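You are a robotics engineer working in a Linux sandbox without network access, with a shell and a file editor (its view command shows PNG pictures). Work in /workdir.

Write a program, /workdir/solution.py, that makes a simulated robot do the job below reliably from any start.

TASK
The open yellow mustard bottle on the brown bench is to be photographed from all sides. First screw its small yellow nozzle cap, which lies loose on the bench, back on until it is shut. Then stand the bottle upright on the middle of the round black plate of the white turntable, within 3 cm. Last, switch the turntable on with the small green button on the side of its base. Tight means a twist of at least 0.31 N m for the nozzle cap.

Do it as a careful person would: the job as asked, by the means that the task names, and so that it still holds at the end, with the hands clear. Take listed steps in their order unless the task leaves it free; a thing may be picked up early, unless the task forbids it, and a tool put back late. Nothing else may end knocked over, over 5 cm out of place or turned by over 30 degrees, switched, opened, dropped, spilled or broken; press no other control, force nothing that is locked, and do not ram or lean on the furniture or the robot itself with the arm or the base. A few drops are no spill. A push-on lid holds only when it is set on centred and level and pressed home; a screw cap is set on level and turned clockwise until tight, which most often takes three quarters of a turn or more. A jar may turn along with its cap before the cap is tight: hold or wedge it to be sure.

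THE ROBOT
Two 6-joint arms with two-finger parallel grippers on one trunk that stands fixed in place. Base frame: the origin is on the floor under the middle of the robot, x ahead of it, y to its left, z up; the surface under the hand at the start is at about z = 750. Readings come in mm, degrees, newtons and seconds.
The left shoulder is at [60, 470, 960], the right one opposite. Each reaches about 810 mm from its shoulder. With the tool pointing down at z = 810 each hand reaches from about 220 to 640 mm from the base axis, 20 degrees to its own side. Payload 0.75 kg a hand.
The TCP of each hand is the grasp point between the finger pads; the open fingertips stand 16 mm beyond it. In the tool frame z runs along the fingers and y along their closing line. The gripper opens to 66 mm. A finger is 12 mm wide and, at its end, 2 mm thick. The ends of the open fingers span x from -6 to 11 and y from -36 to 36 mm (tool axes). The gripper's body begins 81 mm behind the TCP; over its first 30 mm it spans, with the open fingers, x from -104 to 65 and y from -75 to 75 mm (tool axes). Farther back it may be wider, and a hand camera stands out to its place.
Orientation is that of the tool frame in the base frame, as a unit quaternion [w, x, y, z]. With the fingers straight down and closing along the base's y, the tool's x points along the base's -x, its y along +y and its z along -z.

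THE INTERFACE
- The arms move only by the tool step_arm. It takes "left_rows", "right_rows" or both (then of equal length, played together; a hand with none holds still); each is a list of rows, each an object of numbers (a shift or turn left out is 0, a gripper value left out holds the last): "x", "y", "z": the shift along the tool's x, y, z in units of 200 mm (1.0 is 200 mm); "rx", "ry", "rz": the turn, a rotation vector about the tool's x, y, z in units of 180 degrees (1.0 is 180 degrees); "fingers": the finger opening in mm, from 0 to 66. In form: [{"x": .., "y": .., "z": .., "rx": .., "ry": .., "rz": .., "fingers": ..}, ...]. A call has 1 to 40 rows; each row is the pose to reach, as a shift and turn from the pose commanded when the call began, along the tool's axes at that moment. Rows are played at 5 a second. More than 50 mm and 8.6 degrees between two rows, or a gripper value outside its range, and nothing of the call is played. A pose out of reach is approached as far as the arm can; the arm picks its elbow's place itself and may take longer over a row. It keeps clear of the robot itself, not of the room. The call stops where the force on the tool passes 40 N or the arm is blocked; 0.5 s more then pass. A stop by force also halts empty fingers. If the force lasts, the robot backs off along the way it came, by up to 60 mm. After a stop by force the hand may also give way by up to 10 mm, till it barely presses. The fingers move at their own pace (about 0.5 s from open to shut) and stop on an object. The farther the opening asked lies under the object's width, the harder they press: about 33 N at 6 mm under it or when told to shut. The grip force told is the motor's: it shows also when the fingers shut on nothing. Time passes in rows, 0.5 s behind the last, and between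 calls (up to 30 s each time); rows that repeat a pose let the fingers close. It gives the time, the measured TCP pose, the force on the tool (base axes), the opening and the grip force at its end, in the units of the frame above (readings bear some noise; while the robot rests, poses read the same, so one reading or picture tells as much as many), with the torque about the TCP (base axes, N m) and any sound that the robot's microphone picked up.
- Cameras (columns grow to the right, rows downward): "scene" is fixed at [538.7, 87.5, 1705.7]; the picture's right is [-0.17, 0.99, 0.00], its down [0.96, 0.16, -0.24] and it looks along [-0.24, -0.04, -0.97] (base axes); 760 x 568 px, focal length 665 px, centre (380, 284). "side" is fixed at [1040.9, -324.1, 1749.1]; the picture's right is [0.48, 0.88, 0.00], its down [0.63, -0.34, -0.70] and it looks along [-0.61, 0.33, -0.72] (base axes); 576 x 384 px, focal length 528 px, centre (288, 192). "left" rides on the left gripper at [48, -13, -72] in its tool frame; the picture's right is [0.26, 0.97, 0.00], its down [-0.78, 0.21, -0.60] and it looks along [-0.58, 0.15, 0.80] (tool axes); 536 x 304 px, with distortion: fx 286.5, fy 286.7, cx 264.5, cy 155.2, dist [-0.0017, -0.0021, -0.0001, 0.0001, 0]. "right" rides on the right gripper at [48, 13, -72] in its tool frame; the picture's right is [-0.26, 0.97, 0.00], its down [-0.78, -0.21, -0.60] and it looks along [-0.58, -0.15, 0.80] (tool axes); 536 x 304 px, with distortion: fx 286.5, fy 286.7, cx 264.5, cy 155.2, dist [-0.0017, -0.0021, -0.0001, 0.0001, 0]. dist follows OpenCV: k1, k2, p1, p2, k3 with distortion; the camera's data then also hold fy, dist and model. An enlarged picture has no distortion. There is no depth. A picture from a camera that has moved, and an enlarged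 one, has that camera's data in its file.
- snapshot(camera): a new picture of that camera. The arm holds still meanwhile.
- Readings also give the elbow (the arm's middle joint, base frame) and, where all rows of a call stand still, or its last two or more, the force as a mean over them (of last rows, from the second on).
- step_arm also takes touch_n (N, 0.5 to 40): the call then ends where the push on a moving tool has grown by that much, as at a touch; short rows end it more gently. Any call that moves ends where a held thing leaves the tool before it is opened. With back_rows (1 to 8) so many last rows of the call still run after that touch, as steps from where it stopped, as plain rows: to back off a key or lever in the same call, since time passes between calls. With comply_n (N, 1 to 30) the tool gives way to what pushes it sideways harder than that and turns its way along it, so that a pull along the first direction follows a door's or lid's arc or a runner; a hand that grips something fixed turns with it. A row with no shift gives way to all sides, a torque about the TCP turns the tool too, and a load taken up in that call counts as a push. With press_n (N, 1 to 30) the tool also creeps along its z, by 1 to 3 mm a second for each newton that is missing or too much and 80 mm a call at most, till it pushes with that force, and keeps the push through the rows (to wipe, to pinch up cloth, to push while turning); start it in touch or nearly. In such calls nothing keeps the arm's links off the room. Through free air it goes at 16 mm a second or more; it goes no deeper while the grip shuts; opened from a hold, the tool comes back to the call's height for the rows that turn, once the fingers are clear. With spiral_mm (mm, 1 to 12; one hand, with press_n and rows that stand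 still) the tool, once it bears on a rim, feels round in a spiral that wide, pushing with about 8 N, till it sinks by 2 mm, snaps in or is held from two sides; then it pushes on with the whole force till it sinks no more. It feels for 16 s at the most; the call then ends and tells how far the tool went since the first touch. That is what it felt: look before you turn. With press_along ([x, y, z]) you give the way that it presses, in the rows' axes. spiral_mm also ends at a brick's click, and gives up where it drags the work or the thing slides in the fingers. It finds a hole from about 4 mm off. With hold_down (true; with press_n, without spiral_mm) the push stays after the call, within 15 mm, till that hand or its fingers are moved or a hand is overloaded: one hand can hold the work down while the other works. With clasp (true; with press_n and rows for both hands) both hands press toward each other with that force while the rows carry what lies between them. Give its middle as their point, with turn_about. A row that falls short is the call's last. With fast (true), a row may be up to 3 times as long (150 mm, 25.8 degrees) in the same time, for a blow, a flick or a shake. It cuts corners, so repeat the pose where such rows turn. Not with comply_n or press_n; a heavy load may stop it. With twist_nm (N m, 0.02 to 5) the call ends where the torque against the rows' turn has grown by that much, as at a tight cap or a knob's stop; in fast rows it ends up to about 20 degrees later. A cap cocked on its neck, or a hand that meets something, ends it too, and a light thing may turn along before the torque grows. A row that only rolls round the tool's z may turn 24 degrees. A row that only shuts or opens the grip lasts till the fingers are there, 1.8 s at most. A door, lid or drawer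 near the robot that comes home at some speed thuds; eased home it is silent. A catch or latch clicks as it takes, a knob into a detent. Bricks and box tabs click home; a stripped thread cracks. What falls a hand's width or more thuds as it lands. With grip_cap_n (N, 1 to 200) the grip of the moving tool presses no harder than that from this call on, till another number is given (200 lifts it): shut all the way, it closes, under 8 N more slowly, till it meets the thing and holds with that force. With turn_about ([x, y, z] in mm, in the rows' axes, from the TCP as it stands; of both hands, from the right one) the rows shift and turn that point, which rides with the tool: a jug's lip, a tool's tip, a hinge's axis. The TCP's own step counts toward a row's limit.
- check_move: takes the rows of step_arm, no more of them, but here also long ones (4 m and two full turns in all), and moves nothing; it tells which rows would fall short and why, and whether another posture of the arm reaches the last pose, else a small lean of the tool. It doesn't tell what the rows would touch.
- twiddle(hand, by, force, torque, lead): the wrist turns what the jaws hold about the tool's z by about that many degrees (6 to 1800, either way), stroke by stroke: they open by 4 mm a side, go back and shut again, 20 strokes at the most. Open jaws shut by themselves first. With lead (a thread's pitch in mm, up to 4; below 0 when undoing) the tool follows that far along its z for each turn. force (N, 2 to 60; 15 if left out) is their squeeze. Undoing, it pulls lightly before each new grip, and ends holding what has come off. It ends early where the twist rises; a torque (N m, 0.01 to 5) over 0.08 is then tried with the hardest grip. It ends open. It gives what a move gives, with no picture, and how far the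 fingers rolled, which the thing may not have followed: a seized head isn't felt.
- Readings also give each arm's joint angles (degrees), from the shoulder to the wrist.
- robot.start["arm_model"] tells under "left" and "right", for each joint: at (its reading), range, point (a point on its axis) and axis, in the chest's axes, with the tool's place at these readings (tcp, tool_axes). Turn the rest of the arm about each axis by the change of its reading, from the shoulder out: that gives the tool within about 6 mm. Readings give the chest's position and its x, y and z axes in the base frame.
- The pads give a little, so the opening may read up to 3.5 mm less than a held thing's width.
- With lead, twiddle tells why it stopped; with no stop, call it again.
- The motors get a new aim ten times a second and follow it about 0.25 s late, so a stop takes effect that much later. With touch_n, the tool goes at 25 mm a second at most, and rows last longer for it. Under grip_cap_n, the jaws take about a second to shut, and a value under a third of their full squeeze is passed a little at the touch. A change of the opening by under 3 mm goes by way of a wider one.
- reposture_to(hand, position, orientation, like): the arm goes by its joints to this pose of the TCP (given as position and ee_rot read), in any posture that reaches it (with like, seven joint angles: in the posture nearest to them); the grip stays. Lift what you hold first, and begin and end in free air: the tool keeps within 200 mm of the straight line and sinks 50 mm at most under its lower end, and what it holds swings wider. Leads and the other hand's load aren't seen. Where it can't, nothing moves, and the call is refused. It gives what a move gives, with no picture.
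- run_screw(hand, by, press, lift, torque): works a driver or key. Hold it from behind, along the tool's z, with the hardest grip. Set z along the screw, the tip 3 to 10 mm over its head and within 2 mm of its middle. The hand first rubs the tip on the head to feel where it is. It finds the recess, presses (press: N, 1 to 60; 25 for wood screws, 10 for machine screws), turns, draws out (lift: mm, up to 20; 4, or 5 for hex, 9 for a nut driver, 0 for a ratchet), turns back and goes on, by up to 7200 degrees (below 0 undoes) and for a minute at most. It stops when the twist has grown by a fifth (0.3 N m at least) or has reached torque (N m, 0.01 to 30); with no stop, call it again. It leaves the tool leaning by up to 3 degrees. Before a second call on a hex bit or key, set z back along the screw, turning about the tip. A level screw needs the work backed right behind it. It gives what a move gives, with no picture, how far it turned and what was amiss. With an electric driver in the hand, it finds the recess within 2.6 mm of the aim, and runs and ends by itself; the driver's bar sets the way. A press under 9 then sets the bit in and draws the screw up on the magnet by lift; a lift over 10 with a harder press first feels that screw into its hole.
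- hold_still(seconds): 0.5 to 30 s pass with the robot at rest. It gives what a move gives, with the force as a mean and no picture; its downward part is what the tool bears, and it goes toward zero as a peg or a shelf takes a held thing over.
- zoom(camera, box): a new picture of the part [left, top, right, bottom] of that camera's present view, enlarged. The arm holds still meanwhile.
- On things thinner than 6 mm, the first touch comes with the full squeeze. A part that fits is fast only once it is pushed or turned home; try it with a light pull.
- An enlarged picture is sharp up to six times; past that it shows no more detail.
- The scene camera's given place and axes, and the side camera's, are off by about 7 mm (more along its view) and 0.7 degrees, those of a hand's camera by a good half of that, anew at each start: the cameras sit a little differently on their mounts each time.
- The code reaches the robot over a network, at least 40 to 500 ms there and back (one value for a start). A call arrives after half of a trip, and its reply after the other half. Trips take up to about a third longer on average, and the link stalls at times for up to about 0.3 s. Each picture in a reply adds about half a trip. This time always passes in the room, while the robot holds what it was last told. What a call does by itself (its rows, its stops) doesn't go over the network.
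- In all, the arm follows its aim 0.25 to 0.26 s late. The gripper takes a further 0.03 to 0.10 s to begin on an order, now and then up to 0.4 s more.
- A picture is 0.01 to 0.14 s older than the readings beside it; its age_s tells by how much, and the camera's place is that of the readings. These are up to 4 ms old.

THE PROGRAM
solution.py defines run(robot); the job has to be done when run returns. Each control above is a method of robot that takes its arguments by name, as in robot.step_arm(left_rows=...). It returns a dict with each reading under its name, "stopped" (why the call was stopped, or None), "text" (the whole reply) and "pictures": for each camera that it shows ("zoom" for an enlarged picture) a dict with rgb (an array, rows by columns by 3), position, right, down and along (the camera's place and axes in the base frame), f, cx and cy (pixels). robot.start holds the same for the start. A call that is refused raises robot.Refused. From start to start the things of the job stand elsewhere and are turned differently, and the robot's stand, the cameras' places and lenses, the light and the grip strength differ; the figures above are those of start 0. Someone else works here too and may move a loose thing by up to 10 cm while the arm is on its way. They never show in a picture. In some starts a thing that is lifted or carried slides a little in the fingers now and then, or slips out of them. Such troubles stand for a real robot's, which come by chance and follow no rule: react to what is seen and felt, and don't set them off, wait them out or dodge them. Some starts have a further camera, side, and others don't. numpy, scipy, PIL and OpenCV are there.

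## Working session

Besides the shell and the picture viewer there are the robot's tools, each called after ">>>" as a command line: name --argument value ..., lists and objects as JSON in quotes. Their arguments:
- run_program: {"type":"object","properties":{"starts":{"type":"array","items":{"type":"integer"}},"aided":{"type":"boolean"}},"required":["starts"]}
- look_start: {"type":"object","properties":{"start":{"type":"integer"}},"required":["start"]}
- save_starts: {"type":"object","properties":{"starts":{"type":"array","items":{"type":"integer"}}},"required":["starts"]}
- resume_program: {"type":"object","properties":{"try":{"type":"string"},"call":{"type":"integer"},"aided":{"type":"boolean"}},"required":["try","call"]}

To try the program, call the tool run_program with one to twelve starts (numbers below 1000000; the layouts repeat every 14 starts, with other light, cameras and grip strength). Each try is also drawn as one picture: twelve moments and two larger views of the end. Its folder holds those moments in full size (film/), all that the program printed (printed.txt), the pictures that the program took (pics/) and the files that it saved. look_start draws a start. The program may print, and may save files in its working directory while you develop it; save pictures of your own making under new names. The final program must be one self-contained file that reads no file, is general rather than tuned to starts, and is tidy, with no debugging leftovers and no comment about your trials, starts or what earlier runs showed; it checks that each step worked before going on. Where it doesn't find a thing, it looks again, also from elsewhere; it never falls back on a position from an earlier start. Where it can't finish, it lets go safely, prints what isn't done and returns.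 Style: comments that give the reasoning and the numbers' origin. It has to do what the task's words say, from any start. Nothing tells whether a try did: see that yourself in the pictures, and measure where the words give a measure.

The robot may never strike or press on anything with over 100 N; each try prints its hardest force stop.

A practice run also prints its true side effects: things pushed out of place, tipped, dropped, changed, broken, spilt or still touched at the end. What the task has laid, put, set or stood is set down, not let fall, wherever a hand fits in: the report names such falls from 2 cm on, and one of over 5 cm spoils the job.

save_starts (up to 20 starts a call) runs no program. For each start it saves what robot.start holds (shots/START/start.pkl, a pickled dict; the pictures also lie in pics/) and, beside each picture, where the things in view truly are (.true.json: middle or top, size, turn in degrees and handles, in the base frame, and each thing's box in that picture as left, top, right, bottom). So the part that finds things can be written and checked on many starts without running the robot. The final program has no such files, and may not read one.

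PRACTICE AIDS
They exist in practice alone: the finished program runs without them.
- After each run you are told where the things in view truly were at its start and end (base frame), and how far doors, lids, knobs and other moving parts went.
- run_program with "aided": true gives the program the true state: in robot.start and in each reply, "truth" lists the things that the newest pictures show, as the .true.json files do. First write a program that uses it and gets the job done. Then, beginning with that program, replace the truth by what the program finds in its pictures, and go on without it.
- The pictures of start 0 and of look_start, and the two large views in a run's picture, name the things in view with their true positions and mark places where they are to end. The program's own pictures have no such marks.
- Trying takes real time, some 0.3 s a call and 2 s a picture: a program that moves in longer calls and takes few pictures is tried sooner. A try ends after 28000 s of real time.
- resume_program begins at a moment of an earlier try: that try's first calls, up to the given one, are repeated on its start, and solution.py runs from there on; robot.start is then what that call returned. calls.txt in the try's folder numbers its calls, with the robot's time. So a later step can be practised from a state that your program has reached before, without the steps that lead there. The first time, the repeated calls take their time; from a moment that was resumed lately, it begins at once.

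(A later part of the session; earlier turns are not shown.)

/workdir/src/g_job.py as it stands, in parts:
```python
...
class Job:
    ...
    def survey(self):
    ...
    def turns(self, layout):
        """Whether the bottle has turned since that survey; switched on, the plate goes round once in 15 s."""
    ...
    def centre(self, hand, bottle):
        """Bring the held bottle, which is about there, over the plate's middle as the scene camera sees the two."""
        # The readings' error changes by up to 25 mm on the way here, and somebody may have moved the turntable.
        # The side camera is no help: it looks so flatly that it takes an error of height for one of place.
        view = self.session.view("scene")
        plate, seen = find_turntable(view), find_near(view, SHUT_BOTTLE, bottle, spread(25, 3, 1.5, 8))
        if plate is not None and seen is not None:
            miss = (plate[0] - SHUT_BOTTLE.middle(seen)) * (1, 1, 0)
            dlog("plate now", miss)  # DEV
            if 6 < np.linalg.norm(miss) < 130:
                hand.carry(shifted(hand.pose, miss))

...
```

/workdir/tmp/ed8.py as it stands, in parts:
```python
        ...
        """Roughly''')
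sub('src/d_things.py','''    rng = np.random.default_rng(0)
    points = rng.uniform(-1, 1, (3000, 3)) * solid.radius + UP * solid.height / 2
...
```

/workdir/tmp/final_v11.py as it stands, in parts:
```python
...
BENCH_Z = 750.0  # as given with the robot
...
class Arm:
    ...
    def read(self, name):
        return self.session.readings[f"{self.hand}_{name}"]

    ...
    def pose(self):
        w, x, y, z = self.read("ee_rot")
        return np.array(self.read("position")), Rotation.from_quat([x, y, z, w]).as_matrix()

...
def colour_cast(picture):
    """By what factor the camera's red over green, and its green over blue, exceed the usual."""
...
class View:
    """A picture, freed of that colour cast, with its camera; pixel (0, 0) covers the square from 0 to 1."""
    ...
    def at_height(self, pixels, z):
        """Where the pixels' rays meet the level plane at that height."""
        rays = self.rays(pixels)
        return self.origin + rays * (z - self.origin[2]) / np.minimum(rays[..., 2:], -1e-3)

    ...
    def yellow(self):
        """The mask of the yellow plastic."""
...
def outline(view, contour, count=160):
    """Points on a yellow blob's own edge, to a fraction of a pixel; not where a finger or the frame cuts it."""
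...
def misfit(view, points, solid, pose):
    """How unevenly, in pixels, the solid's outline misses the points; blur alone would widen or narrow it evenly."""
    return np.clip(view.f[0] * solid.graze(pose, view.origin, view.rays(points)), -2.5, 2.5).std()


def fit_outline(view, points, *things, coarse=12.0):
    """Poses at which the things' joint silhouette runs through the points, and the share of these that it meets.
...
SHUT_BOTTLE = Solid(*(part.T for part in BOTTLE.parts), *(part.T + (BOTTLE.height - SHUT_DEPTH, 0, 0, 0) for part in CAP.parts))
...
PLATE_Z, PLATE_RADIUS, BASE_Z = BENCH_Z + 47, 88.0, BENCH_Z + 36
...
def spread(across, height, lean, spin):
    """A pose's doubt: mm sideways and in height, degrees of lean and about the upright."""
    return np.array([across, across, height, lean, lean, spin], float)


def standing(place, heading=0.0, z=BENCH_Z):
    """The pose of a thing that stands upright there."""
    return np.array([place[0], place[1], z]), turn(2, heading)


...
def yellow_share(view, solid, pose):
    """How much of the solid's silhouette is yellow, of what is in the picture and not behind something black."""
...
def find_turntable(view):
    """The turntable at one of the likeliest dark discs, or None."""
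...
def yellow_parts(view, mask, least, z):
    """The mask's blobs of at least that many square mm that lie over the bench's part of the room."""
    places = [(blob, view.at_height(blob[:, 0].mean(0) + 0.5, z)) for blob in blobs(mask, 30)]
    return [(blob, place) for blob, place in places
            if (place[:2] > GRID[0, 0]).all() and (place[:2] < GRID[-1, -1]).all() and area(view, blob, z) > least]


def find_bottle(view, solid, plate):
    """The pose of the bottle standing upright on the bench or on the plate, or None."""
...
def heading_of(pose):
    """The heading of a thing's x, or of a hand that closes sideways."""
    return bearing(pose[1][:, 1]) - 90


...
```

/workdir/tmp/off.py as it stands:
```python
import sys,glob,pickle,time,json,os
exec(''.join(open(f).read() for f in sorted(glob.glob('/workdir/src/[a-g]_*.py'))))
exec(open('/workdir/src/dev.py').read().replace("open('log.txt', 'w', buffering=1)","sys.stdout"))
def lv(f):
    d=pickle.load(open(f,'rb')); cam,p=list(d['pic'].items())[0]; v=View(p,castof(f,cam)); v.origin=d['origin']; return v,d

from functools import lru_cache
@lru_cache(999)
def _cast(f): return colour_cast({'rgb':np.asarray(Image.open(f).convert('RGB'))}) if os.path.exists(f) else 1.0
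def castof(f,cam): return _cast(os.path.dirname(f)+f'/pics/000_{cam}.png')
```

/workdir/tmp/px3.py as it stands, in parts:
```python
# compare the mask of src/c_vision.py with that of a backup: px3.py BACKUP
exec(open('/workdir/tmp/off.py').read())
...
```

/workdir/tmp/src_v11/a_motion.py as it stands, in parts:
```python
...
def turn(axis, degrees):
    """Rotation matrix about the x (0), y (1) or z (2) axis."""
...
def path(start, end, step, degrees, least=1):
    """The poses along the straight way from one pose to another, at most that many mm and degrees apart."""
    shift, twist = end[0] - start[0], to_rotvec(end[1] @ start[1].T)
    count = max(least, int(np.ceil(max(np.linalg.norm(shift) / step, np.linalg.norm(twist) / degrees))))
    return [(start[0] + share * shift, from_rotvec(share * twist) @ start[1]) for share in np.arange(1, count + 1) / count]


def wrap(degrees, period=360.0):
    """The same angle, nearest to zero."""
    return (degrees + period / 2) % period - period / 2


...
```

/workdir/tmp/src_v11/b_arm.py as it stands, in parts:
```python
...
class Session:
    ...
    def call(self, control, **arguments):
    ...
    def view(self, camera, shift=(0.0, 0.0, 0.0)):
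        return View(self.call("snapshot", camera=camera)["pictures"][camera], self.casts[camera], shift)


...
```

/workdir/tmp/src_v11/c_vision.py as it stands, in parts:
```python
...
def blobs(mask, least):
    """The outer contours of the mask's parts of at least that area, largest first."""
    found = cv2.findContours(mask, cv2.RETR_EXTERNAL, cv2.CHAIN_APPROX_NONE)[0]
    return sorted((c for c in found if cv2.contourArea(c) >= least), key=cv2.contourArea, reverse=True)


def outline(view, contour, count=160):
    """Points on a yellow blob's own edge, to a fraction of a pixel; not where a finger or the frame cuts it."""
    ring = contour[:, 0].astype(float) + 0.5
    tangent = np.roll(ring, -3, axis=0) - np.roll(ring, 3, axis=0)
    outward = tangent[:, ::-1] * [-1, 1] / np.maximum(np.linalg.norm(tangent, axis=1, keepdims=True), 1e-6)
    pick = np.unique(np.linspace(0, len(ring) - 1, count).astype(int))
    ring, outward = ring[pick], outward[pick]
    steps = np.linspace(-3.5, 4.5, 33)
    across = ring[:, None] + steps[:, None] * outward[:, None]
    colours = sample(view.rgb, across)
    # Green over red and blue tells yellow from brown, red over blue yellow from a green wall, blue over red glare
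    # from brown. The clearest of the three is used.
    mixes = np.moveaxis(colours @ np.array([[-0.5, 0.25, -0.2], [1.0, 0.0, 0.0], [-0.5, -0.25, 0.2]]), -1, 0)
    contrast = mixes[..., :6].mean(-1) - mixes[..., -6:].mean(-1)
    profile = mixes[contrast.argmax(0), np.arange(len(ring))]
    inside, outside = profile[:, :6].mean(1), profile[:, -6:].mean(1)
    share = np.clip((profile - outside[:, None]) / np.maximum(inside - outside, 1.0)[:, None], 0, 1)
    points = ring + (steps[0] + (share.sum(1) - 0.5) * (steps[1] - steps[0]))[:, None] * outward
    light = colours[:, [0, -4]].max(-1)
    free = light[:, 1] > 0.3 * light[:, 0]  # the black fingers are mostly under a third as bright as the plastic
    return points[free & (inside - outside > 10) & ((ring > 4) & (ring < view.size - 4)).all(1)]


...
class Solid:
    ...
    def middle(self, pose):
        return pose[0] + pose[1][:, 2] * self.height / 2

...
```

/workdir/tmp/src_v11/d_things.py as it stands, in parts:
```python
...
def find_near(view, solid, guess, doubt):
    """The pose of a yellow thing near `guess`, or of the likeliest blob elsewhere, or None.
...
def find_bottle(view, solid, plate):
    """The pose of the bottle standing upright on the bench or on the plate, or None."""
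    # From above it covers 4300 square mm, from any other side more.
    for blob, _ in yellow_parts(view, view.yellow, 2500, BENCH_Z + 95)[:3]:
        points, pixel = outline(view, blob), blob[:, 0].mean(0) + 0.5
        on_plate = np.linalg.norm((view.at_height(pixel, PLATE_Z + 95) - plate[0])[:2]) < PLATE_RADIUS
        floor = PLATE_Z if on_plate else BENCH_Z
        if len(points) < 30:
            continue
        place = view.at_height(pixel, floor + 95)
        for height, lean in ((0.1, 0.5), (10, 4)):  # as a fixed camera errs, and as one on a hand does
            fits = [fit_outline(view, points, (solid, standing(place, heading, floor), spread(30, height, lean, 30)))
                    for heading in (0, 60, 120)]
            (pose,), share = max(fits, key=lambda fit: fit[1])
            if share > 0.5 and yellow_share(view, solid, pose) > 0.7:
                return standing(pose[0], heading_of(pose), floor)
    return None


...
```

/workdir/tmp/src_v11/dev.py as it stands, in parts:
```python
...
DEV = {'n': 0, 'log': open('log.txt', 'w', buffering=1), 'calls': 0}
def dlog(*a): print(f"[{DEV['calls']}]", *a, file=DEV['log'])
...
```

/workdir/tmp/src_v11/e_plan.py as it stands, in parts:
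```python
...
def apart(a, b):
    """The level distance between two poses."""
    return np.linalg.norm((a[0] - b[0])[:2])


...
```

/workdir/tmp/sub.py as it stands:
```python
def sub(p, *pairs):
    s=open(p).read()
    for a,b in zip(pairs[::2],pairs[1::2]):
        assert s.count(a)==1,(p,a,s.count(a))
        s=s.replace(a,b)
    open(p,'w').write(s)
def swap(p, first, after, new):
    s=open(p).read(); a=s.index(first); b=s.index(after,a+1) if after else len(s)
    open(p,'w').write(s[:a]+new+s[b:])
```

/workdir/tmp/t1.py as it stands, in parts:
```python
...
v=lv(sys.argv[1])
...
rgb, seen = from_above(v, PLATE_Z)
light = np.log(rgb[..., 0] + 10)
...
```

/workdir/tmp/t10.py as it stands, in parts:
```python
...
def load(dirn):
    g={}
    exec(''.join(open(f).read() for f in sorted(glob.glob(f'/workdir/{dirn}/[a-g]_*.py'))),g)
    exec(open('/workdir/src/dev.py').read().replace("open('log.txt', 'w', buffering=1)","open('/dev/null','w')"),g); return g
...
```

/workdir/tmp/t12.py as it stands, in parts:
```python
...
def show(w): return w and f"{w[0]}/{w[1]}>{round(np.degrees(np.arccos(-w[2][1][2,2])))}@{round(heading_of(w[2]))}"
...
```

>>> run_program --starts '[242,243,244,245,246,247,248,249,250,251]'

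```text
start 242: the program ran to its end; ended at 473 s after 330 calls; force stops 0; side effects: none; picture: runs/063_start242/film.png
truly, at the start (base frame, mm): mustard bottle middle [563.0, -51.0, 830.0], turned 180.0 degrees; photo turntable top [470.0, 200.0, 797.0], turned 0.0 degrees; turntable button middle [373.0, 142.0, 769.0], slid to -0.0 (shut 0.0, open 2.0); turntable plate middle [470.0, 200.0, 793.0], turned to -0.0 degrees (shut 0.0, open 90.0); photo turntable middle [470.0, 200.0, 768.0], turned -90.0 degrees; battery pack middle [576.0, 200.0, 769.0], turned -90.0 degrees; nozzle cap middle [400.0, -99.0, 767.0], turned 180.0 degrees
truly, at the end (base frame, mm): mustard bottle middle [464.0, 188.0, 877.0], turned -127.0 degrees; photo turntable top [470.0, 200.0, 797.0], turned -60.0 degrees; turntable button middle [373.0, 142.0, 769.0], slid to -0.0 (shut 0.0, open 2.0); nozzle cap middle [464.0, 188.0, 966.0], turned 76.0 degrees
truly, parts that move: turntable button slides from 0 (shut) to 2 (open) mm: -0 at the start, -0 to 1.4 on the way, -0 at the end; turntable plate turns from 0 (shut) to 90 (open) degrees: -0 at the start, -0.7 to 185 on the way, 185 at the end
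Setback: the bottle slides in the fingers.
inject 2 cap [38. 56.  0.]
Setback: the cap is not where it was seen before.

start 243: the program ran to its end; ended at 402 s after 276 calls; force stops 0; side effects: none; picture: runs/063_start243/film.png
truly, at the start (base frame, mm): mustard bottle middle [370.0, 26.0, 830.0], turned 180.0 degrees; photo turntable top [520.0, 200.0, 797.0], turned 0.0 degrees; turntable button middle [423.0, 142.0, 769.0], slid to -0.0 (shut 0.0, open 2.0); nozzle cap middle [308.0, -130.0, 767.0], turned 180.0 degrees; turntable plate middle [520.0, 200.0, 793.0], turned to -0.0 degrees (shut 0.0, open 90.0); photo turntable middle [520.0, 200.0, 768.0], turned -90.0 degrees; soup can middle [528.0, -230.0, 801.0], turned 180.0 degrees; battery pack middle [626.0, 200.0, 769.0], turned -90.0 degrees
truly, at the end (base frame, mm): mustard bottle middle [518.0, 197.0, 877.0], turned 46.0 degrees; photo turntable top [520.0, 200.0, 797.0], turned -73.0 degrees; turntable button middle [423.0, 142.0, 769.0], slid to -0.0 (shut 0.0, open 2.0); nozzle cap middle [518.0, 197.0, 966.0], turned 110.0 degrees
truly, parts that move: turntable button slides from 0 (shut) to 2 (open) mm: -0 at the start, -0 to 1.3 on the way, -0 at the end; turntable plate turns from 0 (shut) to 90 (open) degrees: -0 at the start, -0 to 176.5 on the way, 176.5 at the end
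inject 1 bottle [-47. -81.   0.]
Setback: the bottle is not where it was seen before.

start 244: the program ran to its end; ended at 515 s after 262 calls; force stops 0; side effects: none; picture: runs/063_start244/film.png
truly, at the start (base frame, mm): mustard bottle middle [389.0, -147.0, 830.0], turned 180.0 degrees; photo turntable top [470.0, 150.0, 797.0], turned 0.0 degrees; turntable button middle [373.0, 92.0, 769.0], slid to -0.0 (shut 0.0, open 2.0); turntable plate middle [470.0, 150.0, 793.0], turned to -0.0 degrees (shut 0.0, open 90.0); photo turntable middle [470.0, 150.0, 768.0], turned -90.0 degrees; nozzle cap middle [400.0, -245.0, 767.0], turned 180.0 degrees; battery pack middle [576.0, 150.0, 769.0], turned -90.0 degrees; soup can middle [620.0, -345.0, 801.0], turned 180.0 degrees
truly, at the end (base frame, mm): mustard bottle middle [479.0, 151.0, 877.0], turned -27.0 degrees; photo turntable top [470.0, 150.0, 797.0], turned 26.0 degrees; turntable button middle [373.0, 92.0, 769.0], slid to -0.0 (shut 0.0, open 2.0); nozzle cap middle [479.0, 151.0, 966.0], turned -129.0 degrees
truly, parts that move: turntable button slides from 0 (shut) to 2 (open) mm: -0 at the start, -0 to 1.6 on the way, -0 at the end; turntable plate turns from 0 (shut) to 90 (open) degrees: -0 at the start, -0.2 to 219.1 on the way, 219.1 at the end
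inject 0 bottle [  6. -78.   0.]
Setback: the bottle is not where it was seen before.

start 245: the program ran to its end; ended at 430 s after 287 calls; force stops 0; side effects: none; picture: runs/063_start245/film.png
truly, at the start (base frame, mm): mustard bottle middle [391.0, -55.0, 830.0], turned 180.0 degrees; photo turntable top [470.0, 150.0, 797.0], turned 0.0 degrees; turntable button middle [373.0, 92.0, 769.0], slid to -0.0 (shut 0.0, open 2.0); nozzle cap middle [287.0, -180.0, 767.0], turned 180.0 degrees; turntable plate middle [470.0, 150.0, 793.0], turned to -0.0 degrees (shut 0.0, open 90.0); photo turntable middle [470.0, 150.0, 768.0], turned -90.0 degrees; soup can middle [507.0, -280.0, 801.0], turned 180.0 degrees; battery pack middle [576.0, 150.0, 769.0], turned -90.0 degrees
truly, at the end (base frame, mm): mustard bottle middle [475.0, 141.0, 877.0], turned -136.0 degrees; photo turntable top [470.0, 150.0, 797.0], turned -66.0 degrees; turntable button middle [373.0, 92.0, 769.0], slid to -0.0 (shut 0.0, open 2.0); soup can middle [507.0, -280.0, 801.0], turned 180.0 degrees; nozzle cap middle [475.0, 141.0, 966.0], turned 99.0 degrees
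truly, parts that move: turntable button slides from 0 (shut) to 2 (open) mm: -0 at the start, -0 to 1.5 on the way, -0 at the end; turntable plate turns from 0 (shut) to 90 (open) degrees: -0 at the start, -0.2 to 179.1 on the way, 179.1 at the end
inject 0 bottle [ 59. -31.   0.]
Setback: the bottle is not where it was seen before.

start 246: the program ran to its end; ended at 400 s after 250 calls; force stops 0; side effects: none; picture: runs/063_start246/film.png
truly, at the start (base frame, mm): mustard bottle middle [453.0, -168.0, 830.0], turned 180.0 degrees; photo turntable top [470.0, 100.0, 797.0], turned 0.0 degrees; turntable button middle [373.0, 42.0, 769.0], slid to -0.0 (shut 0.0, open 2.0); turntable plate middle [470.0, 100.0, 793.0], turned to -0.0 degrees (shut 0.0, open 90.0); photo turntable middle [470.0, 100.0, 768.0], turned -90.0 degrees; nozzle cap middle [353.0, -230.0, 767.0], turned 180.0 degrees; battery pack middle [576.0, 100.0, 769.0], turned -90.0 degrees; soup can middle [573.0, -330.0, 801.0], turned 180.0 degrees
truly, at the end (base frame, mm): mustard bottle middle [474.0, 96.0, 877.0], turned -106.0 degrees; photo turntable top [470.0, 100.0, 797.0], turned -44.0 degrees; turntable button middle [373.0, 42.0, 769.0], slid to -0.0 (shut 0.0, open 2.0)
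truly, parts that move: turntable button slides from 0 (shut) to 2 (open) mm: -0 at the start, -0 to 1.3 on the way, -0 at the end; turntable plate turns from 0 (shut) to 90 (open) degrees: -0 at the start, -0 to 189 on the way, 189 at the end
inject 3 bottle [96. -9.  0.]
Setback: the left camera does not find the bottle.

start 247: the program ran to its end; ended at 389 s after 262 calls; force stops 0; side effects: none; picture: runs/063_start247/film.png
truly, at the start (base frame, mm): mustard bottle middle [327.0, -112.0, 830.0], turned 180.0 degrees; photo turntable top [470.0, 200.0, 797.0], turned 0.0 degrees; turntable button middle [373.0, 142.0, 769.0], slid to -0.0 (shut 0.0, open 2.0); turntable plate middle [470.0, 200.0, 793.0], turned to -0.0 degrees (shut 0.0, open 90.0); photo turntable middle [470.0, 200.0, 768.0], turned -90.0 degrees; nozzle cap middle [400.0, -235.0, 767.0], turned 180.0 degrees; battery pack middle [576.0, 200.0, 769.0], turned -90.0 degrees; soup can middle [620.0, -335.0, 801.0], turned 180.0 degrees
truly, at the end (base frame, mm): mustard bottle middle [479.0, 194.0, 877.0], turned -49.0 degrees; photo turntable top [470.0, 200.0, 797.0], turned 2.0 degrees; nozzle cap middle [479.0, 194.0, 966.0], turned -146.0 degrees
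truly, parts that move: turntable button slides from 0 (shut) to 2 (open) mm: -0 at the start, -0 to -0 on the way, -0 at the end; turntable plate turns from 0 (shut) to 90 (open) degrees: -0 at the start, -0.1 to 2.1 on the way, 2.1 at the end
inject 2 cap [-62. -11.   0.]
Setback: the cap is not where it was seen before.

start 248: the program ran to its end; ended at 446 s after 298 calls; force stops 0; side effects: none; picture: runs/063_start248/film.png
truly, at the start (base frame, mm): mustard bottle middle [316.0, -46.0, 830.0], turned 180.0 degrees; photo turntable top [520.0, 200.0, 797.0], turned 0.0 degrees; turntable button middle [423.0, 142.0, 769.0], slid to -0.0 (shut 0.0, open 2.0); nozzle cap middle [319.0, -130.0, 767.0], turned 180.0 degrees; soup can middle [539.0, -230.0, 801.0], turned 180.0 degrees; turntable plate middle [520.0, 200.0, 793.0], turned to -0.0 degrees (shut 0.0, open 90.0); photo turntable middle [520.0, 200.0, 768.0], turned -90.0 degrees
truly, at the end (base frame, mm): mustard bottle middle [519.0, 203.0, 877.0], turned -133.0 degrees; photo turntable top [520.0, 200.0, 797.0], turned -71.0 degrees; turntable button middle [423.0, 142.0, 769.0], slid to -0.0 (shut 0.0, open 2.0); nozzle cap middle [519.0, 203.0, 966.0], turned 80.0 degrees
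truly, parts that move: turntable button slides from 0 (shut) to 2 (open) mm: -0 at the start, -0 to 1.1 on the way, -0 at the end; turntable plate turns from 0 (shut) to 90 (open) degrees: -0 at the start, -2.1 to 175.8 on the way, 175.8 at the end
inject 2 cap [-15. -97.   0.]
Setback: the cap is not where it was seen before.

start 249: the program ran to its end; ended at 417 s after 267 calls; force stops 0; side effects: none; picture: runs/063_start249/film.png
truly, at the start (base frame, mm): mustard bottle middle [484.0, -122.0, 830.0], turned 180.0 degrees; photo turntable top [470.0, 100.0, 797.0], turned 0.0 degrees; turntable button middle [373.0, 42.0, 769.0], slid to -0.0 (shut 0.0, open 2.0); turntable plate middle [470.0, 100.0, 793.0], turned to -0.0 degrees (shut 0.0, open 90.0); nozzle cap middle [341.0, -230.0, 767.0], turned 180.0 degrees; photo turntable middle [470.0, 100.0, 768.0], turned -90.0 degrees; soup can middle [561.0, -330.0, 801.0], turned 180.0 degrees; battery pack middle [576.0, 100.0, 769.0], turned -90.0 degrees
truly, at the end (base frame, mm): mustard bottle middle [472.0, 89.0, 877.0], turned -115.0 degrees; photo turntable top [470.0, 100.0, 797.0], turned -60.0 degrees; turntable button middle [373.0, 42.0, 769.0], slid to -0.0 (shut 0.0, open 2.0)
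truly, parts that move: turntable button slides from 0 (shut) to 2 (open) mm: -0 at the start, -0 to 1.5 on the way, -0 at the end; turntable plate turns from 0 (shut) to 90 (open) degrees: -0 at the start, -0 to 178.8 on the way, 178.8 at the end
inject 0 bottle [ 59. -70.   0.]
Setback: the right camera does not find the bottle.

start 250: the program ran to its end; ended at 601 s after 367 calls; force stops 0; side effects: none; picture: runs/063_start250/film.png
truly, at the start (base frame, mm): mustard bottle middle [378.0, -150.0, 830.0], turned 180.0 degrees; photo turntable top [420.0, 100.0, 797.0], turned 0.0 degrees; turntable button middle [323.0, 42.0, 769.0], slid to -0.0 (shut 0.0, open 2.0); turntable plate middle [420.0, 100.0, 793.0], turned to -0.0 degrees (shut 0.0, open 90.0); photo turntable middle [420.0, 100.0, 768.0], turned -90.0 degrees; battery pack middle [526.0, 100.0, 769.0], turned -90.0 degrees; nozzle cap middle [417.0, -230.0, 767.0], turned 180.0 degrees
truly, at the end (base frame, mm): mustard bottle middle [425.0, 83.0, 877.0], turned -86.0 degrees; photo turntable top [420.0, 100.0, 797.0], turned -22.0 degrees; turntable button middle [323.0, 42.0, 769.0], slid to -0.0 (shut 0.0, open 2.0)
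truly, parts that move: turntable button slides from 0 (shut) to 2 (open) mm: -0 at the start, -0 to 1 on the way, -0 at the end; turntable plate turns from 0 (shut) to 90 (open) degrees: -0 at the start, -0.2 to 192.6 on the way, 192.6 at the end
inject 4 plate [ -9. -75.   0.]

start 251: the program ran to its end; ended at 495 s after 281 calls; force stops 0; side effects: none; picture: runs/063_start251/film.png
truly, at the start (base frame, mm): mustard bottle middle [377.0, 12.0, 830.0], turned 180.0 degrees; photo turntable top [570.0, 150.0, 797.0], turned 0.0 degrees; turntable button middle [473.0, 92.0, 769.0], slid to -0.0 (shut 0.0, open 2.0); nozzle cap middle [351.0, -180.0, 767.0], turned -180.0 degrees; soup can middle [571.0, -280.0, 801.0], turned 180.0 degrees; turntable plate middle [570.0, 150.0, 793.0], turned to -0.0 degrees (shut 0.0, open 90.0); photo turntable middle [570.0, 150.0, 768.0], turned -90.0 degrees
truly, at the end (base frame, mm): mustard bottle middle [574.0, 145.0, 877.0], turned 110.0 degrees; photo turntable top [570.0, 150.0, 797.0], turned 2.0 degrees; turntable button middle [473.0, 92.0, 769.0], slid to -0.0 (shut 0.0, open 2.0)
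truly, parts that move: turntable button slides from 0 (shut) to 2 (open) mm: -0 at the start, -0 to 1.4 on the way, -0 at the end; turntable plate turns from 0 (shut) to 90 (open) degrees: -0 at the start, -0 to 215 on the way, 215 at the end
Setback: the bottle is not where it was seen before.
inject 4 plate [-67.  -1.   0.]
```

```bash
cd /workdir; tail -12 runs/063_start247/log.txt | cut -c1-200; ls runs/063_start247 | tail -12; grep -n "survey\|SETBACK" runs/063_start251/log.txt | cut -c1-170; grep -n "SETBACK" -B6 runs/063_start251/log.txt | cut -c1-170
```

```text
[251]      down [486.3 208.7 876. ] 0.1 [-3.1, 2.0, 8.1] [-0.  -0.3 -0.1  0.2 -0.3 -0.3] 
[252]      down [486.8 207.9 875.3] 5.4 [-2.4, 1.4, 10.4] [-0.1  0.2 -0.2 -0.  -0.1 -0.4] 
[253]      down [488.4 207.3 874.4] 10.5 [-6.3, 2.1, 14.5] [ 0.1  0.6 -0.   0.1  0.4 -0.9] 
[254]      down [489.1 207.2 874.3] 16.4 [-11.8, 5.3, 19.4] [ 0.1  1.3 -0.1  0.3  0.6 -1. ] 
[254]    down
[256]    open
[257]    mv l [404.6 299.  912.3] err [ 3.3 -1.9  2.2] [-0.4 -0.2  0.4] q [  9   6 149 -47 -52  21] 65.7 
[259]    mv l [ 260.8  520.  1071.6] err [ 0.8  0.  -8.4] [-0.3  1.7 -0.5] q [-14 -28 114   0  95   1] 65.7 
[260] survey (array([482., 194., 797.]), -232) None (array([475., 200., 797.]), 0)  6
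[260] off centre 10
[262] survey (array([462., 192., 797.]), 64) None (array([475., 200., 797.]), 0)  6
[262] turned by -64
f240.pkl
f240.png
f260.pkl
f260.png
f262.pkl
f262.png
film
film.png
log.txt
pics
printed.txt
solution.py
3:[6] survey (array([360.,   7., 750.]), 1) (array([ 333., -185.,  750.]), 0) (array([553., 143., 797.]), -1)  0
51:[42] survey (array([348., -43., 750.]), 89) (array([ 333., -185.,  750.]), 0) (array([553., 143., 797.]), -1)  0
65:[54] SETBACK the bottle is not where it was seen before
68:[58] survey (array([348., -43., 750.]), 89) (array([ 333., -185.,  750.]), 0) (array([553., 143., 797.]), -1)  0
226:[204] survey (array([355., -45., 750.]), 88) None (array([553., 143., 797.]), -1)  0
291:[252] survey (array([557., 139., 797.]), -246) None (array([553., 143., 797.]), -1)  0
293:[254] survey (array([557., 139., 797.]), -246) None (array([553., 143., 797.]), -1)  0
295:[256] survey (array([557., 139., 797.]), -246) None (array([553., 143., 797.]), -1)  0
319:[279] survey (array([550., 139., 797.]), 28) None (array([553., 143., 797.]), -1)  0
321:[281] survey (array([556., 139., 797.]), -259) None (array([553., 143., 797.]), -1)  0
59-[49]     fit bottle [0.98, 0.98] [359.2 -23.9 749.8] up [ 0.5 -2.1] hd -86
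60-[50]    mv r [ 312.2 -100.1 1057.7] err [ 0.2  0.8 -2.3] [-0.6  0.3  0.2] q [56 19 65  0 97 57] 65.9 
61-[51]    mv r [ 262.4 -519.2 1076.8] err [ 2.4  0.8 -3.2] [0.3 0.9 0.1] q [-14 -28 113   0  95   1] 65.9 
62-[52]    mv l [ 350.9   85.1 1053.8] err [ 0.3  2.1 -6.2] [0.7 0.5 0.3] q [ 33   7 115 -82 -57  59] 66.0 
63-[53]    mv l [355.  79. 872.] err [ 4.4 -4.   3.7] [-0.3 -0.9 -0.1] q [ 33  35 118 -65 -67  24] 66.0 
64-[54]     fit bottle [0.79] [403.8 -27.2 764.5] up [1.8 1.6] hd -87
65:[54] SETBACK the bottle is not where it was seen before
```

```bash
cd /workdir && python3 - <<'E'
from PIL import Image
import numpy as np,glob
P=sorted(glob.glob('runs/063_start247/pics/*scene.png'))[-2:]; print(P)
ims=[Image.open(f).convert('RGB') for f in ['runs/063_start247/f260.png','runs/063_start247/f262.png']+P]
a=np.array(ims[2]).astype(int); y=(a[...,1]-(a[...,0]+a[...,2])/2>40)&(a[...,0]>150); ys,xs=np.nonzero(y); cx,cy=int(np.median(xs)),int(np.median(ys))
W=Image.new('RGB',(4*360,360))
for i,im in enumerate(ims): W.paste(im.crop((cx-70,cy-70,cx+70,cy+70)).resize((360,360),Image.LANCZOS),(360*i,0))
W.save('tmp/v.png')
E
```

```text
['runs/063_start247/pics/298_scene.png', 'runs/063_start247/pics/300_scene.png']
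```

View /workdir/tmp/v.png

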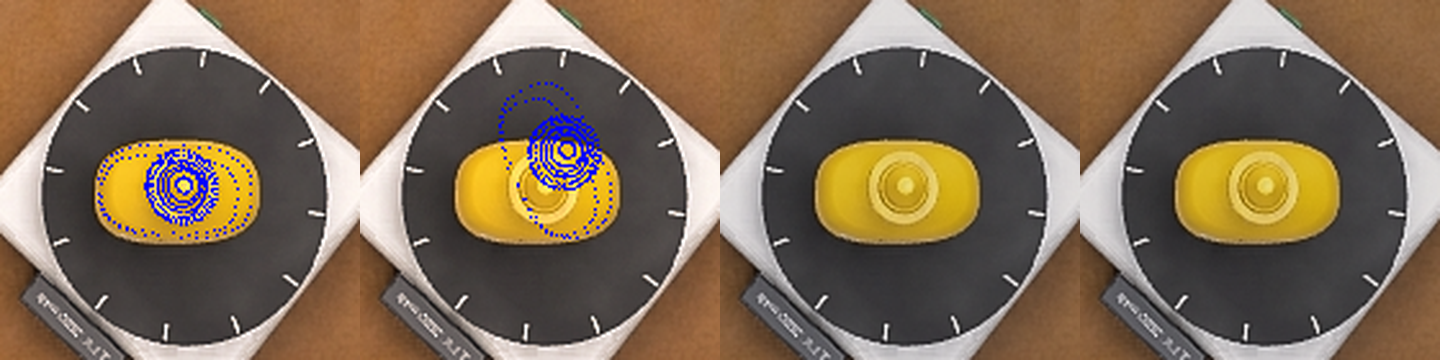

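```bash
cd /workdir && ls runs/063_start247/pics | tail -8; cat tmp/reg3.py | head -50; cat > tmp/t40.py <<'E'
import pickle,sys,numpy as np
exec(open('tmp/final_v11.py').read())
np.set_printoptions(precision=1,suppress=True,legacy='1.25')
for n in (260,262):
    d=pickle.load(open(f'runs/063_start247/f{n}.pkl','rb')); print(d['pic'].keys())
    for cam,p in d['pic'].items():
        v=View(p,colour_cast(p)); plate=find_turntable(v); print(cam,'plate',plate and plate[0], 'bottle', find_bottle(v,SHUT_BOTTLE,plate) if plate else None)
E
python3 tmp/t40.py
```

```text
276_left.json
276_left.png
277_scene.json
277_scene.png
298_scene.json
298_scene.png
300_scene.json
300_scene.png
# survey regression against a backup: reg3.py BACKUP runs...
exec(open('/workdir/tmp/off.py').read())
from multiprocessing import Pool
cv2.setNumThreads(1)
G={}; exec(''.join(open(f).read() for f in sorted(glob.glob(f'/workdir/tmp/{sys.argv[1]}/[a-e]_*.py'))),G)
def one(f):
    d=pickle.load(open(f,'rb'))
    if set(d)!={'pic','origin'}: return None
    cam,pic=list(d['pic'].items())[0]
    if cam not in ('scene','side') or int(f[-7:-4])>140: return None
    out=[]
    for N in (G,globals()):
        L=N['Layout'](N['BOTTLE'],[]); L.add(N['View'](pic) if N is G else View(pic,castof(f,cam))); out.append((L.bottle,L.cap,L.cap_shape is N['FALLEN_CAP']))
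    r=[]
    for a,b in zip(out[0][:2],out[1][:2]):
        r.append('both none' if a is None and b is None else 'old none' if a is None else 'NEW NONE' if b is None else round(float(apart(a,b)),1))
    return f,cam,*r,out[0][2],out[1][2]
fs=sorted(f for g in sys.argv[2:] for f in glob.glob(f'runs/{g}*/f*.pkl'))
with Pool(2) as P: Q=[q for q in P.map(one,fs,8) if q]
print(len(Q))
for q in Q:
    if any(isinstance(x,str) or x>1.5 for x in q[2:4]) or q[4] or q[5]: print(q)
dict_keys(['scene'])
scene plate [474.9 200.4 797. ] bottle (array([482.3, 194.1, 797. ]), array([[-0.6, -0.8,  0. ],
       [ 0.8, -0.6,  0. ],
       [ 0. ,  0. ,  1. ]]))
dict_keys(['scene'])
scene plate [474.9 200.4 797. ] bottle (array([461.5, 191.9, 797. ]), array([[ 0.4, -0.9,  0. ],
       [ 0.9,  0.4,  0. ],
       [ 0. ,  0. ,  1. ]]))
```

```bash
cd /workdir && cat > tmp/t41.py <<'E'
import pickle,sys,numpy as np
from PIL import Image
exec(open('tmp/final_v11.py').read())
np.set_printoptions(precision=1,suppress=True,legacy='1.25')
ims=[]
for n in (260,262):
    p=pickle.load(open(f'runs/063_start247/f{n}.pkl','rb'))['pic']['scene']
    v=View(p,colour_cast(p)); plate=find_turntable(v); solid=SHUT_BOTTLE
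    blob=yellow_parts(v,v.yellow,2500,BENCH_Z+95)[0][0]; points=outline(v,blob); pixel=blob[:,0].mean(0)+.5
    place=v.at_height(pixel,PLATE_Z+95); print(n,len(points),len(blob),place)
    for height,lean in ((0.1,.5),(10,4)):
        for h in (0,60,120):
            (pose,),share=fit_outline(v,points,(solid,standing(place,h,PLATE_Z),spread(30,height,lean,30)))
            print('  ',height,h,pose[0],round(heading_of(pose)),round(share,2),round(yellow_share(v,solid,pose),2),round(misfit(v,points,solid,pose),2))
    im=v.rgb.clip(0,255).astype(np.uint8); c=pixel.astype(int); K=5
    crop=cv2.resize(im[c[1]-50:c[1]+50,c[0]-50:c[0]+50],None,fx=K,fy=K)
    for u in points: cv2.circle(crop,tuple(((u-c+50)*K).astype(int).tolist()),2,(0,0,255),-1)
    m=cv2.resize(v.yellow[c[1]-50:c[1]+50,c[0]-50:c[0]+50]*255,None,fx=K,fy=K,interpolation=0)
    ims.append(np.hstack([crop,np.dstack([m]*3)]))
Image.fromarray(np.hstack(ims)).resize((1400,350)).save('tmp/v.png')
E
python3 tmp/t41.py
```

```text
260 31 163 [482.4 194.8 892. ]
   0.1 0 [489.  205.2 797. ] -14 0.94 0.99 0.72
   0.1 60 [461.5 191.9 797. ] 64 0.97 1.0 0.47
   0.1 120 [482.3 194.1 797. ] -232 1.0 1.0 0.12
   10 0 [489.4 204.1 797.2] -14 0.94 0.96 0.71
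   10 60 [461.3 192.2 797.1] 64 0.97 1.0 0.46
   10 120 [482.4 194.2 797.1] -232 1.0 1.0 0.12
262 31 164 [482.4 195.  892. ]
   0.1 0 [489.5 205.9 797. ] -13 0.9 0.99 0.77
   0.1 60 [461.5 191.9 797. ] 64 1.0 1.0 0.19
   0.1 120 [482.6 194.5 797. ] -230 1.0 1.0 0.14
   10 0 [489.6 204.8 797. ] -13 0.9 0.99 0.75
   10 60 [461.4 191.7 797.1] 64 1.0 1.0 0.19
   10 120 [482.4 194.7 797. ] -230 1.0 1.0 0.14
```

View /workdir/tmp/v.png

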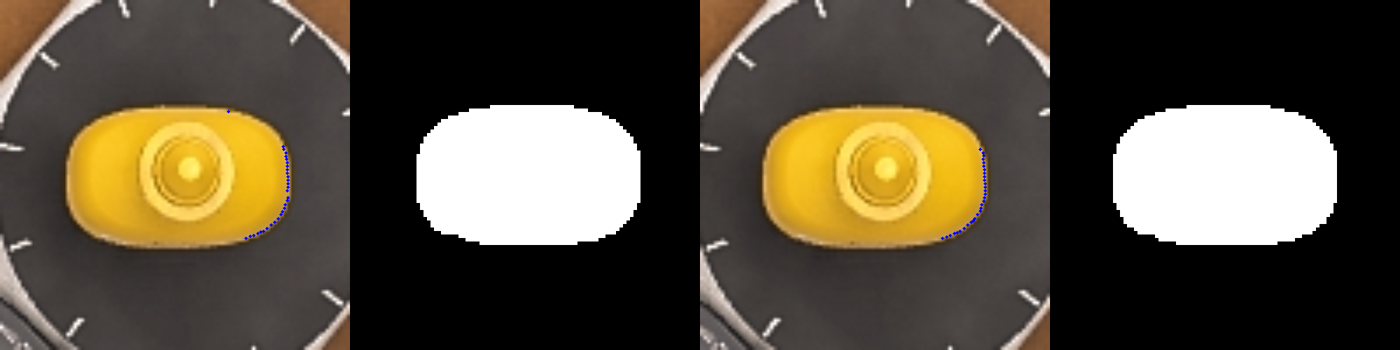

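```bash
cd /workdir && cp -r src tmp/src_v12 && grep -n "def outline" -A 22 src/c_vision.py | tail -6 | cut -c1-150; grep -n "def turns" -A 10 src/g_job.py; cat tmp/off.py; python3 - <<'E'
import sys; sys.path.insert(0,'tmp')
from sub import *
sub('src/c_vision.py','def outline(view, contour, count=160):','def outline(view, contour, count=160, on_black=False):',
'''    free = light[:, 1] > 0.3 * light[:, 0]  # the black fingers are mostly under a third as bright as the plastic
''','''    # The black fingers are mostly under a third as bright as the plastic; before a black ground that tells nothing.
    free = on_black | (light[:, 1] > 0.3 * light[:, 0])
''')
sub('src/d_things.py','''        points, pixel = outline(view, blob), blob[:, 0].mean(0) + 0.5
''','''        pixel = blob[:, 0].mean(0) + 0.5
''','''        floor = PLATE_Z if on_plate else BENCH_Z
''','''        points, floor = outline(view, blob, on_black=on_plate), PLATE_Z if on_plate else BENCH_Z
''')
E
cat > tmp/reg5.py <<'E'
# bottle-on-plate surveys and centre() fits: old (dark edges dropped) against new
exec(open('/workdir/tmp/off.py').read())
from multiprocessing import Pool
cv2.setNumThreads(1)
G={}; exec(''.join(open(f).read() for f in sorted(glob.glob(f'/workdir/tmp/src_v12/[a-e]_*.py'))),G)
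def one(f):
    d=pickle.load(open(f,'rb')); cam,pic=list(d['pic'].items())[0]
    if cam not in ('scene','side'): return None
    v=View(pic,castof(f,cam))
    if set(d)=={'pic','origin'}:
        plate=find_turntable(v)
        if plate is None: return None
        parts=yellow_parts(v,v.yellow,2500,BENCH_Z+95)
        if not parts or np.linalg.norm((v.at_height(parts[0][0][:,0].mean(0),PLATE_Z+95)-plate[0])[:2])>88: return None
        a=G['find_bottle'](v,G['SHUT_BOTTLE'],plate); b=find_bottle(v,SHUT_BOTTLE,plate); blob=parts[0][0]
        return 'S',f,len(outline(v,blob)),len(outline(v,blob,on_black=True)),None if a is None else round(apart(a,plate),1),None if b is None else round(apart(b,plate),1),(round(apart(a,b),1),round(abs(wrap(heading_of(a)-heading_of(b),180)))) if a and b else None
    if 'solid' in d:
        o=globals()['outline']; a=find_near(v,SHUT_BOTTLE,d['guess'],d['doubt']); blob=blobs(v.yellow,30)[0]
        globals()['outline']=lambda v,b:o(v,b,on_black=True); b=find_near(v,SHUT_BOTTLE,d['guess'],d['doubt']); globals()['outline']=o
        return 'C',f,len(outline(v,blob)),len(outline(v,blob,on_black=True)),a is not None,b is not None,(round(apart(a,b),1),0) if a and b else None
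fs=sorted(f for g in sys.argv[1:] for f in glob.glob(f'runs/{g}*/f*.pkl') if int(f[-7:-4])>150)
with Pool(2) as P: Q=[q for q in P.map(one,fs,8) if q]
for k in 'SC':
    R=[q for q in Q if q[0]==k]; print(k,len(R),'points old pct',np.percentile([q[2] for q in R],[0,5,25,50]),'new',np.percentile([q[3] for q in R],[0,5,25,50]))
    for q in R:
        if q[-1] is None or q[-1][0]>3 or q[-1][1]>6: print('  ',q[1][5:],*q[2:])
E
time python3 tmp/reg5.py 049 05 062 063 2>&1 | tail -50
```

```text
124-    points = ring + (steps[0] + (share.sum(1) - 0.5) * (steps[1] - steps[0]))[:, None] * outward
125-    light = colours[:, [0, -4]].max(-1)
126-    free = light[:, 1] > 0.3 * light[:, 0]  # the black fingers are mostly under a third as bright as the plastic
127-    return points[free & (inside - outside > 10) & ((ring > 4) & (ring < view.size - 4)).all(1)]
128-
129-
57:    def turns(self, layout):
58-        """Whether the bottle has turned since that survey; switched on, the plate goes round once in 15 s."""
59-        for seconds in (1.0, 2.5):  # two waits, since the bottle looks the same after half a turn
60-            self.session.call("hold_still", seconds=seconds)
61-            turned = wrap(heading_of(self.survey().bottle) - heading_of(layout.bottle), 180)
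62-            dlog("turned by", round(turned))  # DEV
63-            if abs(turned) > 12:
64-                return True
65-        return False
66-
67-    # ------------------------------------------------------------ the bottle
import sys,glob,pickle,time,json,os
exec(''.join(open(f).read() for f in sorted(glob.glob('/workdir/src/[a-g]_*.py'))))
exec(open('/workdir/src/dev.py').read().replace("open('log.txt', 'w', buffering=1)","sys.stdout"))
def lv(f):
    d=pickle.load(open(f,'rb')); cam,p=list(d['pic'].items())[0]; v=View(p,castof(f,cam)); v.origin=d['origin']; return v,d

from functools import lru_cache
@lru_cache(999)
def _cast(f): return colour_cast({'rgb':np.asarray(Image.open(f).convert('RGB'))}) if os.path.exists(f) else 1.0
def castof(f,cam): return _cast(os.path.dirname(f)+f'/pics/000_{cam}.png')
multiprocessing.pool.RemoteTraceback: 
"""
Traceback (most recent call last):
  File "/workdir/tmp/reg5.py", line 18, in one
    o=globals()['outline']; a=find_near(v,SHUT_BOTTLE,d['guess'],d['doubt']); blob=blobs(v.yellow,30)[0]
                              ~~~~~~~~~^^^^^^^^^^^^^^^^^^^^^^^^^^^^^^^^^^^^^
  File "<string>", line 608, in find_near
  File "<string>", line 44, in dfit
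KeyError: 'last'
"""

The above exception was the direct cause of the following exception:

Traceback (most recent call last):
  File "/workdir/tmp/reg5.py", line 22, in <module>
    with Pool(2) as P: Q=[q for q in P.map(one,fs,8) if q]
                                     ~~~~~^^^^^^^^^^
KeyError: 'last'
real	1m41.986s
user	3m16.303s
sys	0m3.644s
```

```bash
cd /workdir && sed -i 's/^cv2.setNumThreads(1)/cv2.setNumThreads(1); dfit=lambda *a: None/' tmp/reg5.py && sed -i 's/fs=sorted(f for g/fs=sorted(f for g/' tmp/reg5.py && python3 - <<'E'
import sys; sys.path.insert(0,'tmp')
from sub import *
swap('src/g_job.py','    def turns(self, layout):','    # ------------------------------------------------------------ the bottle','''    def turns(self, layout):
        """Whether the bottle has been going round since that survey; switched on, the plate takes 15 s for a turn."""
        # One misfit could pass for a turn, so it takes three headings. The waits differ, since half a turn does not show.
        headings = [heading_of(layout.bottle)]
        for seconds in (1.0, 0.5, 2.5, 1.5):
            self.session.call("hold_still", seconds=seconds)
            heading = heading_of(self.survey().bottle)
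            dlog("turned by", round(wrap(heading - headings[0], 180)))  # DEV
            if all(abs(wrap(heading - other, 180)) > 12 for other in headings):
                headings.append(heading)
            if len(headings) == 3:
                return True
        return False

''')
E
time python3 tmp/reg5.py 049 05 062 063 2>&1 | tail -50
```

```text
S 536 points old pct [ 31.  93. 114. 128.] new [131. 142. 159. 160.]
   054_start208/f293.pkl 111 159 9.8 6.8 (3.0, 8)
   054_start208/f295.pkl 111 159 9.9 6.8 (3.1, 8)
   063_start247/f262.pkl 31 160 15.9 10.0 (22.0, 67)
C 99 points old pct [24.  46.9 60.5 75. ] new [123.  148.9 153.  157. ]
   049_start150/f216.pkl 51 156 True True (4.4, 0)
   049_start150/f217.pkl 71 159 True True (19.0, 0)
   050_start161/f212.pkl 47 157 True True (4.3, 0)
   050_start162/f228.pkl 95 157 True True (8.3, 0)
   051_start175/f198.pkl 56 154 True True (5.4, 0)
   052_start188/f198.pkl 74 159 True True (7.1, 0)
   052_start188/f240.pkl 66 155 True True (3.2, 0)
   053_start199/f199.pkl 94 160 True True (3.7, 0)
   053_start204/f197.pkl 69 158 True True (6.5, 0)
   055_start226/f237.pkl 45 157 True True (3.4, 0)
   062_start240/f297.pkl 74 160 True True (5.5, 0)
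   063_start242/f280.pkl 46 154 True True (4.3, 0)
   063_start247/f240.pkl 24 160 False True None
   063_start249/f219.pkl 73 160 True True (5.8, 0)
   063_start250/f282.pkl 112 123 False False None
   063_start250/f322.pkl 53 158 True True (7.4, 0)
real	3m16.564s
user	6m22.527s
sys	0m5.096s
```

```bash
cd /workdir && cat > tmp/reg6.py <<'E'
exec(open('/workdir/tmp/off.py').read())
import re
from multiprocessing import Pool
cv2.setNumThreads(1); dfit=lambda *a: None
def one(f):
    d=pickle.load(open(f,'rb')); cam,pic=list(d['pic'].items())[0]
    if cam!='scene' or 'solid' not in d: return None
    v=View(pic,castof(f,cam)); plate=find_turntable(v); o=globals()['outline']
    a=find_near(v,SHUT_BOTTLE,d['guess'],d['doubt'])
    globals()['outline']=lambda v,b:o(v,b,on_black=True); b=find_near(v,SHUT_BOTTLE,d['guess'],d['doubt']); globals()['outline']=o
    if a is None or b is None or plate is None or d['found'] is None: return None
    n=int(f[-7:-4]); L=open(os.path.dirname(f)+'/log.txt').read().split('\n')
    s=next((l for l in L if '] survey' in l and int(l[1:].split(']')[0])>n),None)
    if s is None: return None
    g=[np.array([float(x) for x in g.split(',')]) for g in re.findall(r'array\(\[([^\]]*)\]',s)]
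    miss=lambda p:(plate[0]-SHUT_BOTTLE.middle(p))[:2]
    used=miss(d['found'][1]); used=used*(6<np.linalg.norm(used)<130); true=used-(g[0]-g[-1])[:2]
    return f[5:],np.linalg.norm(miss(a)-true),np.linalg.norm(miss(b)-true),apart(a,b)
fs=sorted(f for g in sys.argv[1:] for f in glob.glob(f'runs/{g}*/f*.pkl') if int(f[-7:-4])>150)
with Pool(2) as P: Q=[q for q in P.map(one,fs,8) if q]
E=np.array([q[1:] for q in Q]); print(len(E),'mean',E.mean(0).round(2),'max',E.max(0).round(1))
for q in Q:
    if q[3]>3: print(q[0],np.round(q[1:],1))
E
python3 tmp/reg6.py 049 05 062 063; grep -n "def find_near" -A 12 src/d_things.py | cut -c1-150
```

```text
95 mean [7.5 7.3 1.5] max [20.2 18.4  8.3]
050_start161/f212.pkl [3.5 3.8 4.3]
050_start162/f228.pkl [8.6 8.2 8.3]
051_start175/f198.pkl [8.6 7.7 5.4]
052_start188/f198.pkl [20.2 18.4  7.1]
052_start188/f240.pkl [6.  6.4 3.2]
053_start199/f199.pkl [5.9 5.2 3.7]
053_start204/f197.pkl [18.3 16.3  6.5]
055_start226/f237.pkl [9.3 8.5 3.4]
062_start240/f297.pkl [14.9 13.   5.5]
063_start242/f280.pkl [10.8 10.   4.3]
063_start249/f219.pkl [11.8 11.   5.8]
063_start250/f322.pkl [14.2 12.   7.4]
74:def find_near(view, solid, guess, doubt):
75-    """The pose of a yellow thing near `guess`, or of the likeliest blob elsewhere, or None.
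76-
77-    A true fit meets well over half of the outline and is yellow nearly all over; the limits leave room for glare.
78-    """
79-    size, found = (solid.radius * view.scale(solid.middle(guess))) ** 2, []
80-    for blob in blobs(view.yellow, 0.15 * size)[:3]:
81-        points = outline(view, blob)
82-        if len(points) < 25:
83-            continue
84-        for start in (guess, onto(view, solid, guess, blob)):
85-            (pose,), share = fit_outline(view, points, (solid, start, doubt), coarse=solid.radius / 7)
86-            sound = pose[1][2, 2] > np.cos(np.radians(15)) and abs(pose[0][2] - guess[0][2]) < 50
```

```bash
cd /workdir && python3 - <<'E'
import sys; sys.path.insert(0,'tmp')
from sub import *
sub('src/d_things.py','def find_near(view, solid, guess, doubt):','def find_near(view, solid, guess, doubt, on_black=False):',
'''    for blob in blobs(view.yellow, 0.15 * size)[:3]:
        points = outline(view, blob)
''','''    for blob in blobs(view.yellow, 0.15 * size)[:3]:
        points = outline(view, blob, on_black=on_black)
''')
sub('src/g_job.py','find_near(view, SHUT_BOTTLE, bottle, spread(25, 3, 1.5, 8))','find_near(view, SHUT_BOTTLE, bottle, spread(25, 3, 1.5, 8), on_black=True)')
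E
./build.sh; diff -r tmp/src_v11 src | grep -v DEV | cut -c1-160; cp -r src tmp/src_v13
```

```text
1930 solution.py
diff -r tmp/src_v11/c_vision.py src/c_vision.py
107c107
< def outline(view, contour, count=160):
---
> def outline(view, contour, count=160, on_black=False):
126c126,127
<     free = light[:, 1] > 0.3 * light[:, 0]  # the black fingers are mostly under a third as bright as the plastic
---
>     # The black fingers are mostly under a third as bright as the plastic; before a black ground that tells nothing.
>     free = on_black | (light[:, 1] > 0.3 * light[:, 0])
diff -r tmp/src_v11/d_things.py src/d_things.py
74c74
< def find_near(view, solid, guess, doubt):
---
> def find_near(view, solid, guess, doubt, on_black=False):
81c81
<         points = outline(view, blob)
---
>         points = outline(view, blob, on_black=on_black)
226c226
<         points, pixel = outline(view, blob), blob[:, 0].mean(0) + 0.5
---
>         pixel = blob[:, 0].mean(0) + 0.5
228c228
<         floor = PLATE_Z if on_plate else BENCH_Z
---
>         points, floor = outline(view, blob, on_black=on_plate), PLATE_Z if on_plate else BENCH_Z
diff -r tmp/src_v11/g_job.py src/g_job.py
58,59c58,61
<         """Whether the bottle has turned since that survey; switched on, the plate goes round once in 15 s."""
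<         for seconds in (1.0, 2.5):  # two waits, since the bottle looks the same after half a turn
---
>         """Whether the bottle has been going round since that survey; switched on, the plate takes 15 s for a turn."""
>         # One misfit could pass for a turn, so it takes three headings. The waits differ, since half a turn does not show.
>         headings = [heading_of(layout.bottle)]
>         for seconds in (1.0, 0.5, 2.5, 1.5):
61,63c63,67
<             turned = wrap(heading_of(self.survey().bottle) - heading_of(layout.bottle), 180)
<             if abs(turned) > 12:
---
>             heading = heading_of(self.survey().bottle)
>             if all(abs(wrap(heading - other, 180)) > 12 for other in headings):
>                 headings.append(heading)
>             if len(headings) == 3:
114c118
<         plate, seen = find_turntable(view), find_near(view, SHUT_BOTTLE, bottle, spread(25, 3, 1.5, 8))
---
>         plate, seen = find_turntable(view), find_near(view, SHUT_BOTTLE, bottle, spread(25, 3, 1.5, 8), on_black=True)
383c387
<                 return
---
>                 self.tight = True
385a390
>             # The wrist unwinds after the last stroke too: past half a turn, the straight way out would turn it into its end.
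387a393,395
>             if self.tight:
>                 return
420d427
<         self.tight = True
```

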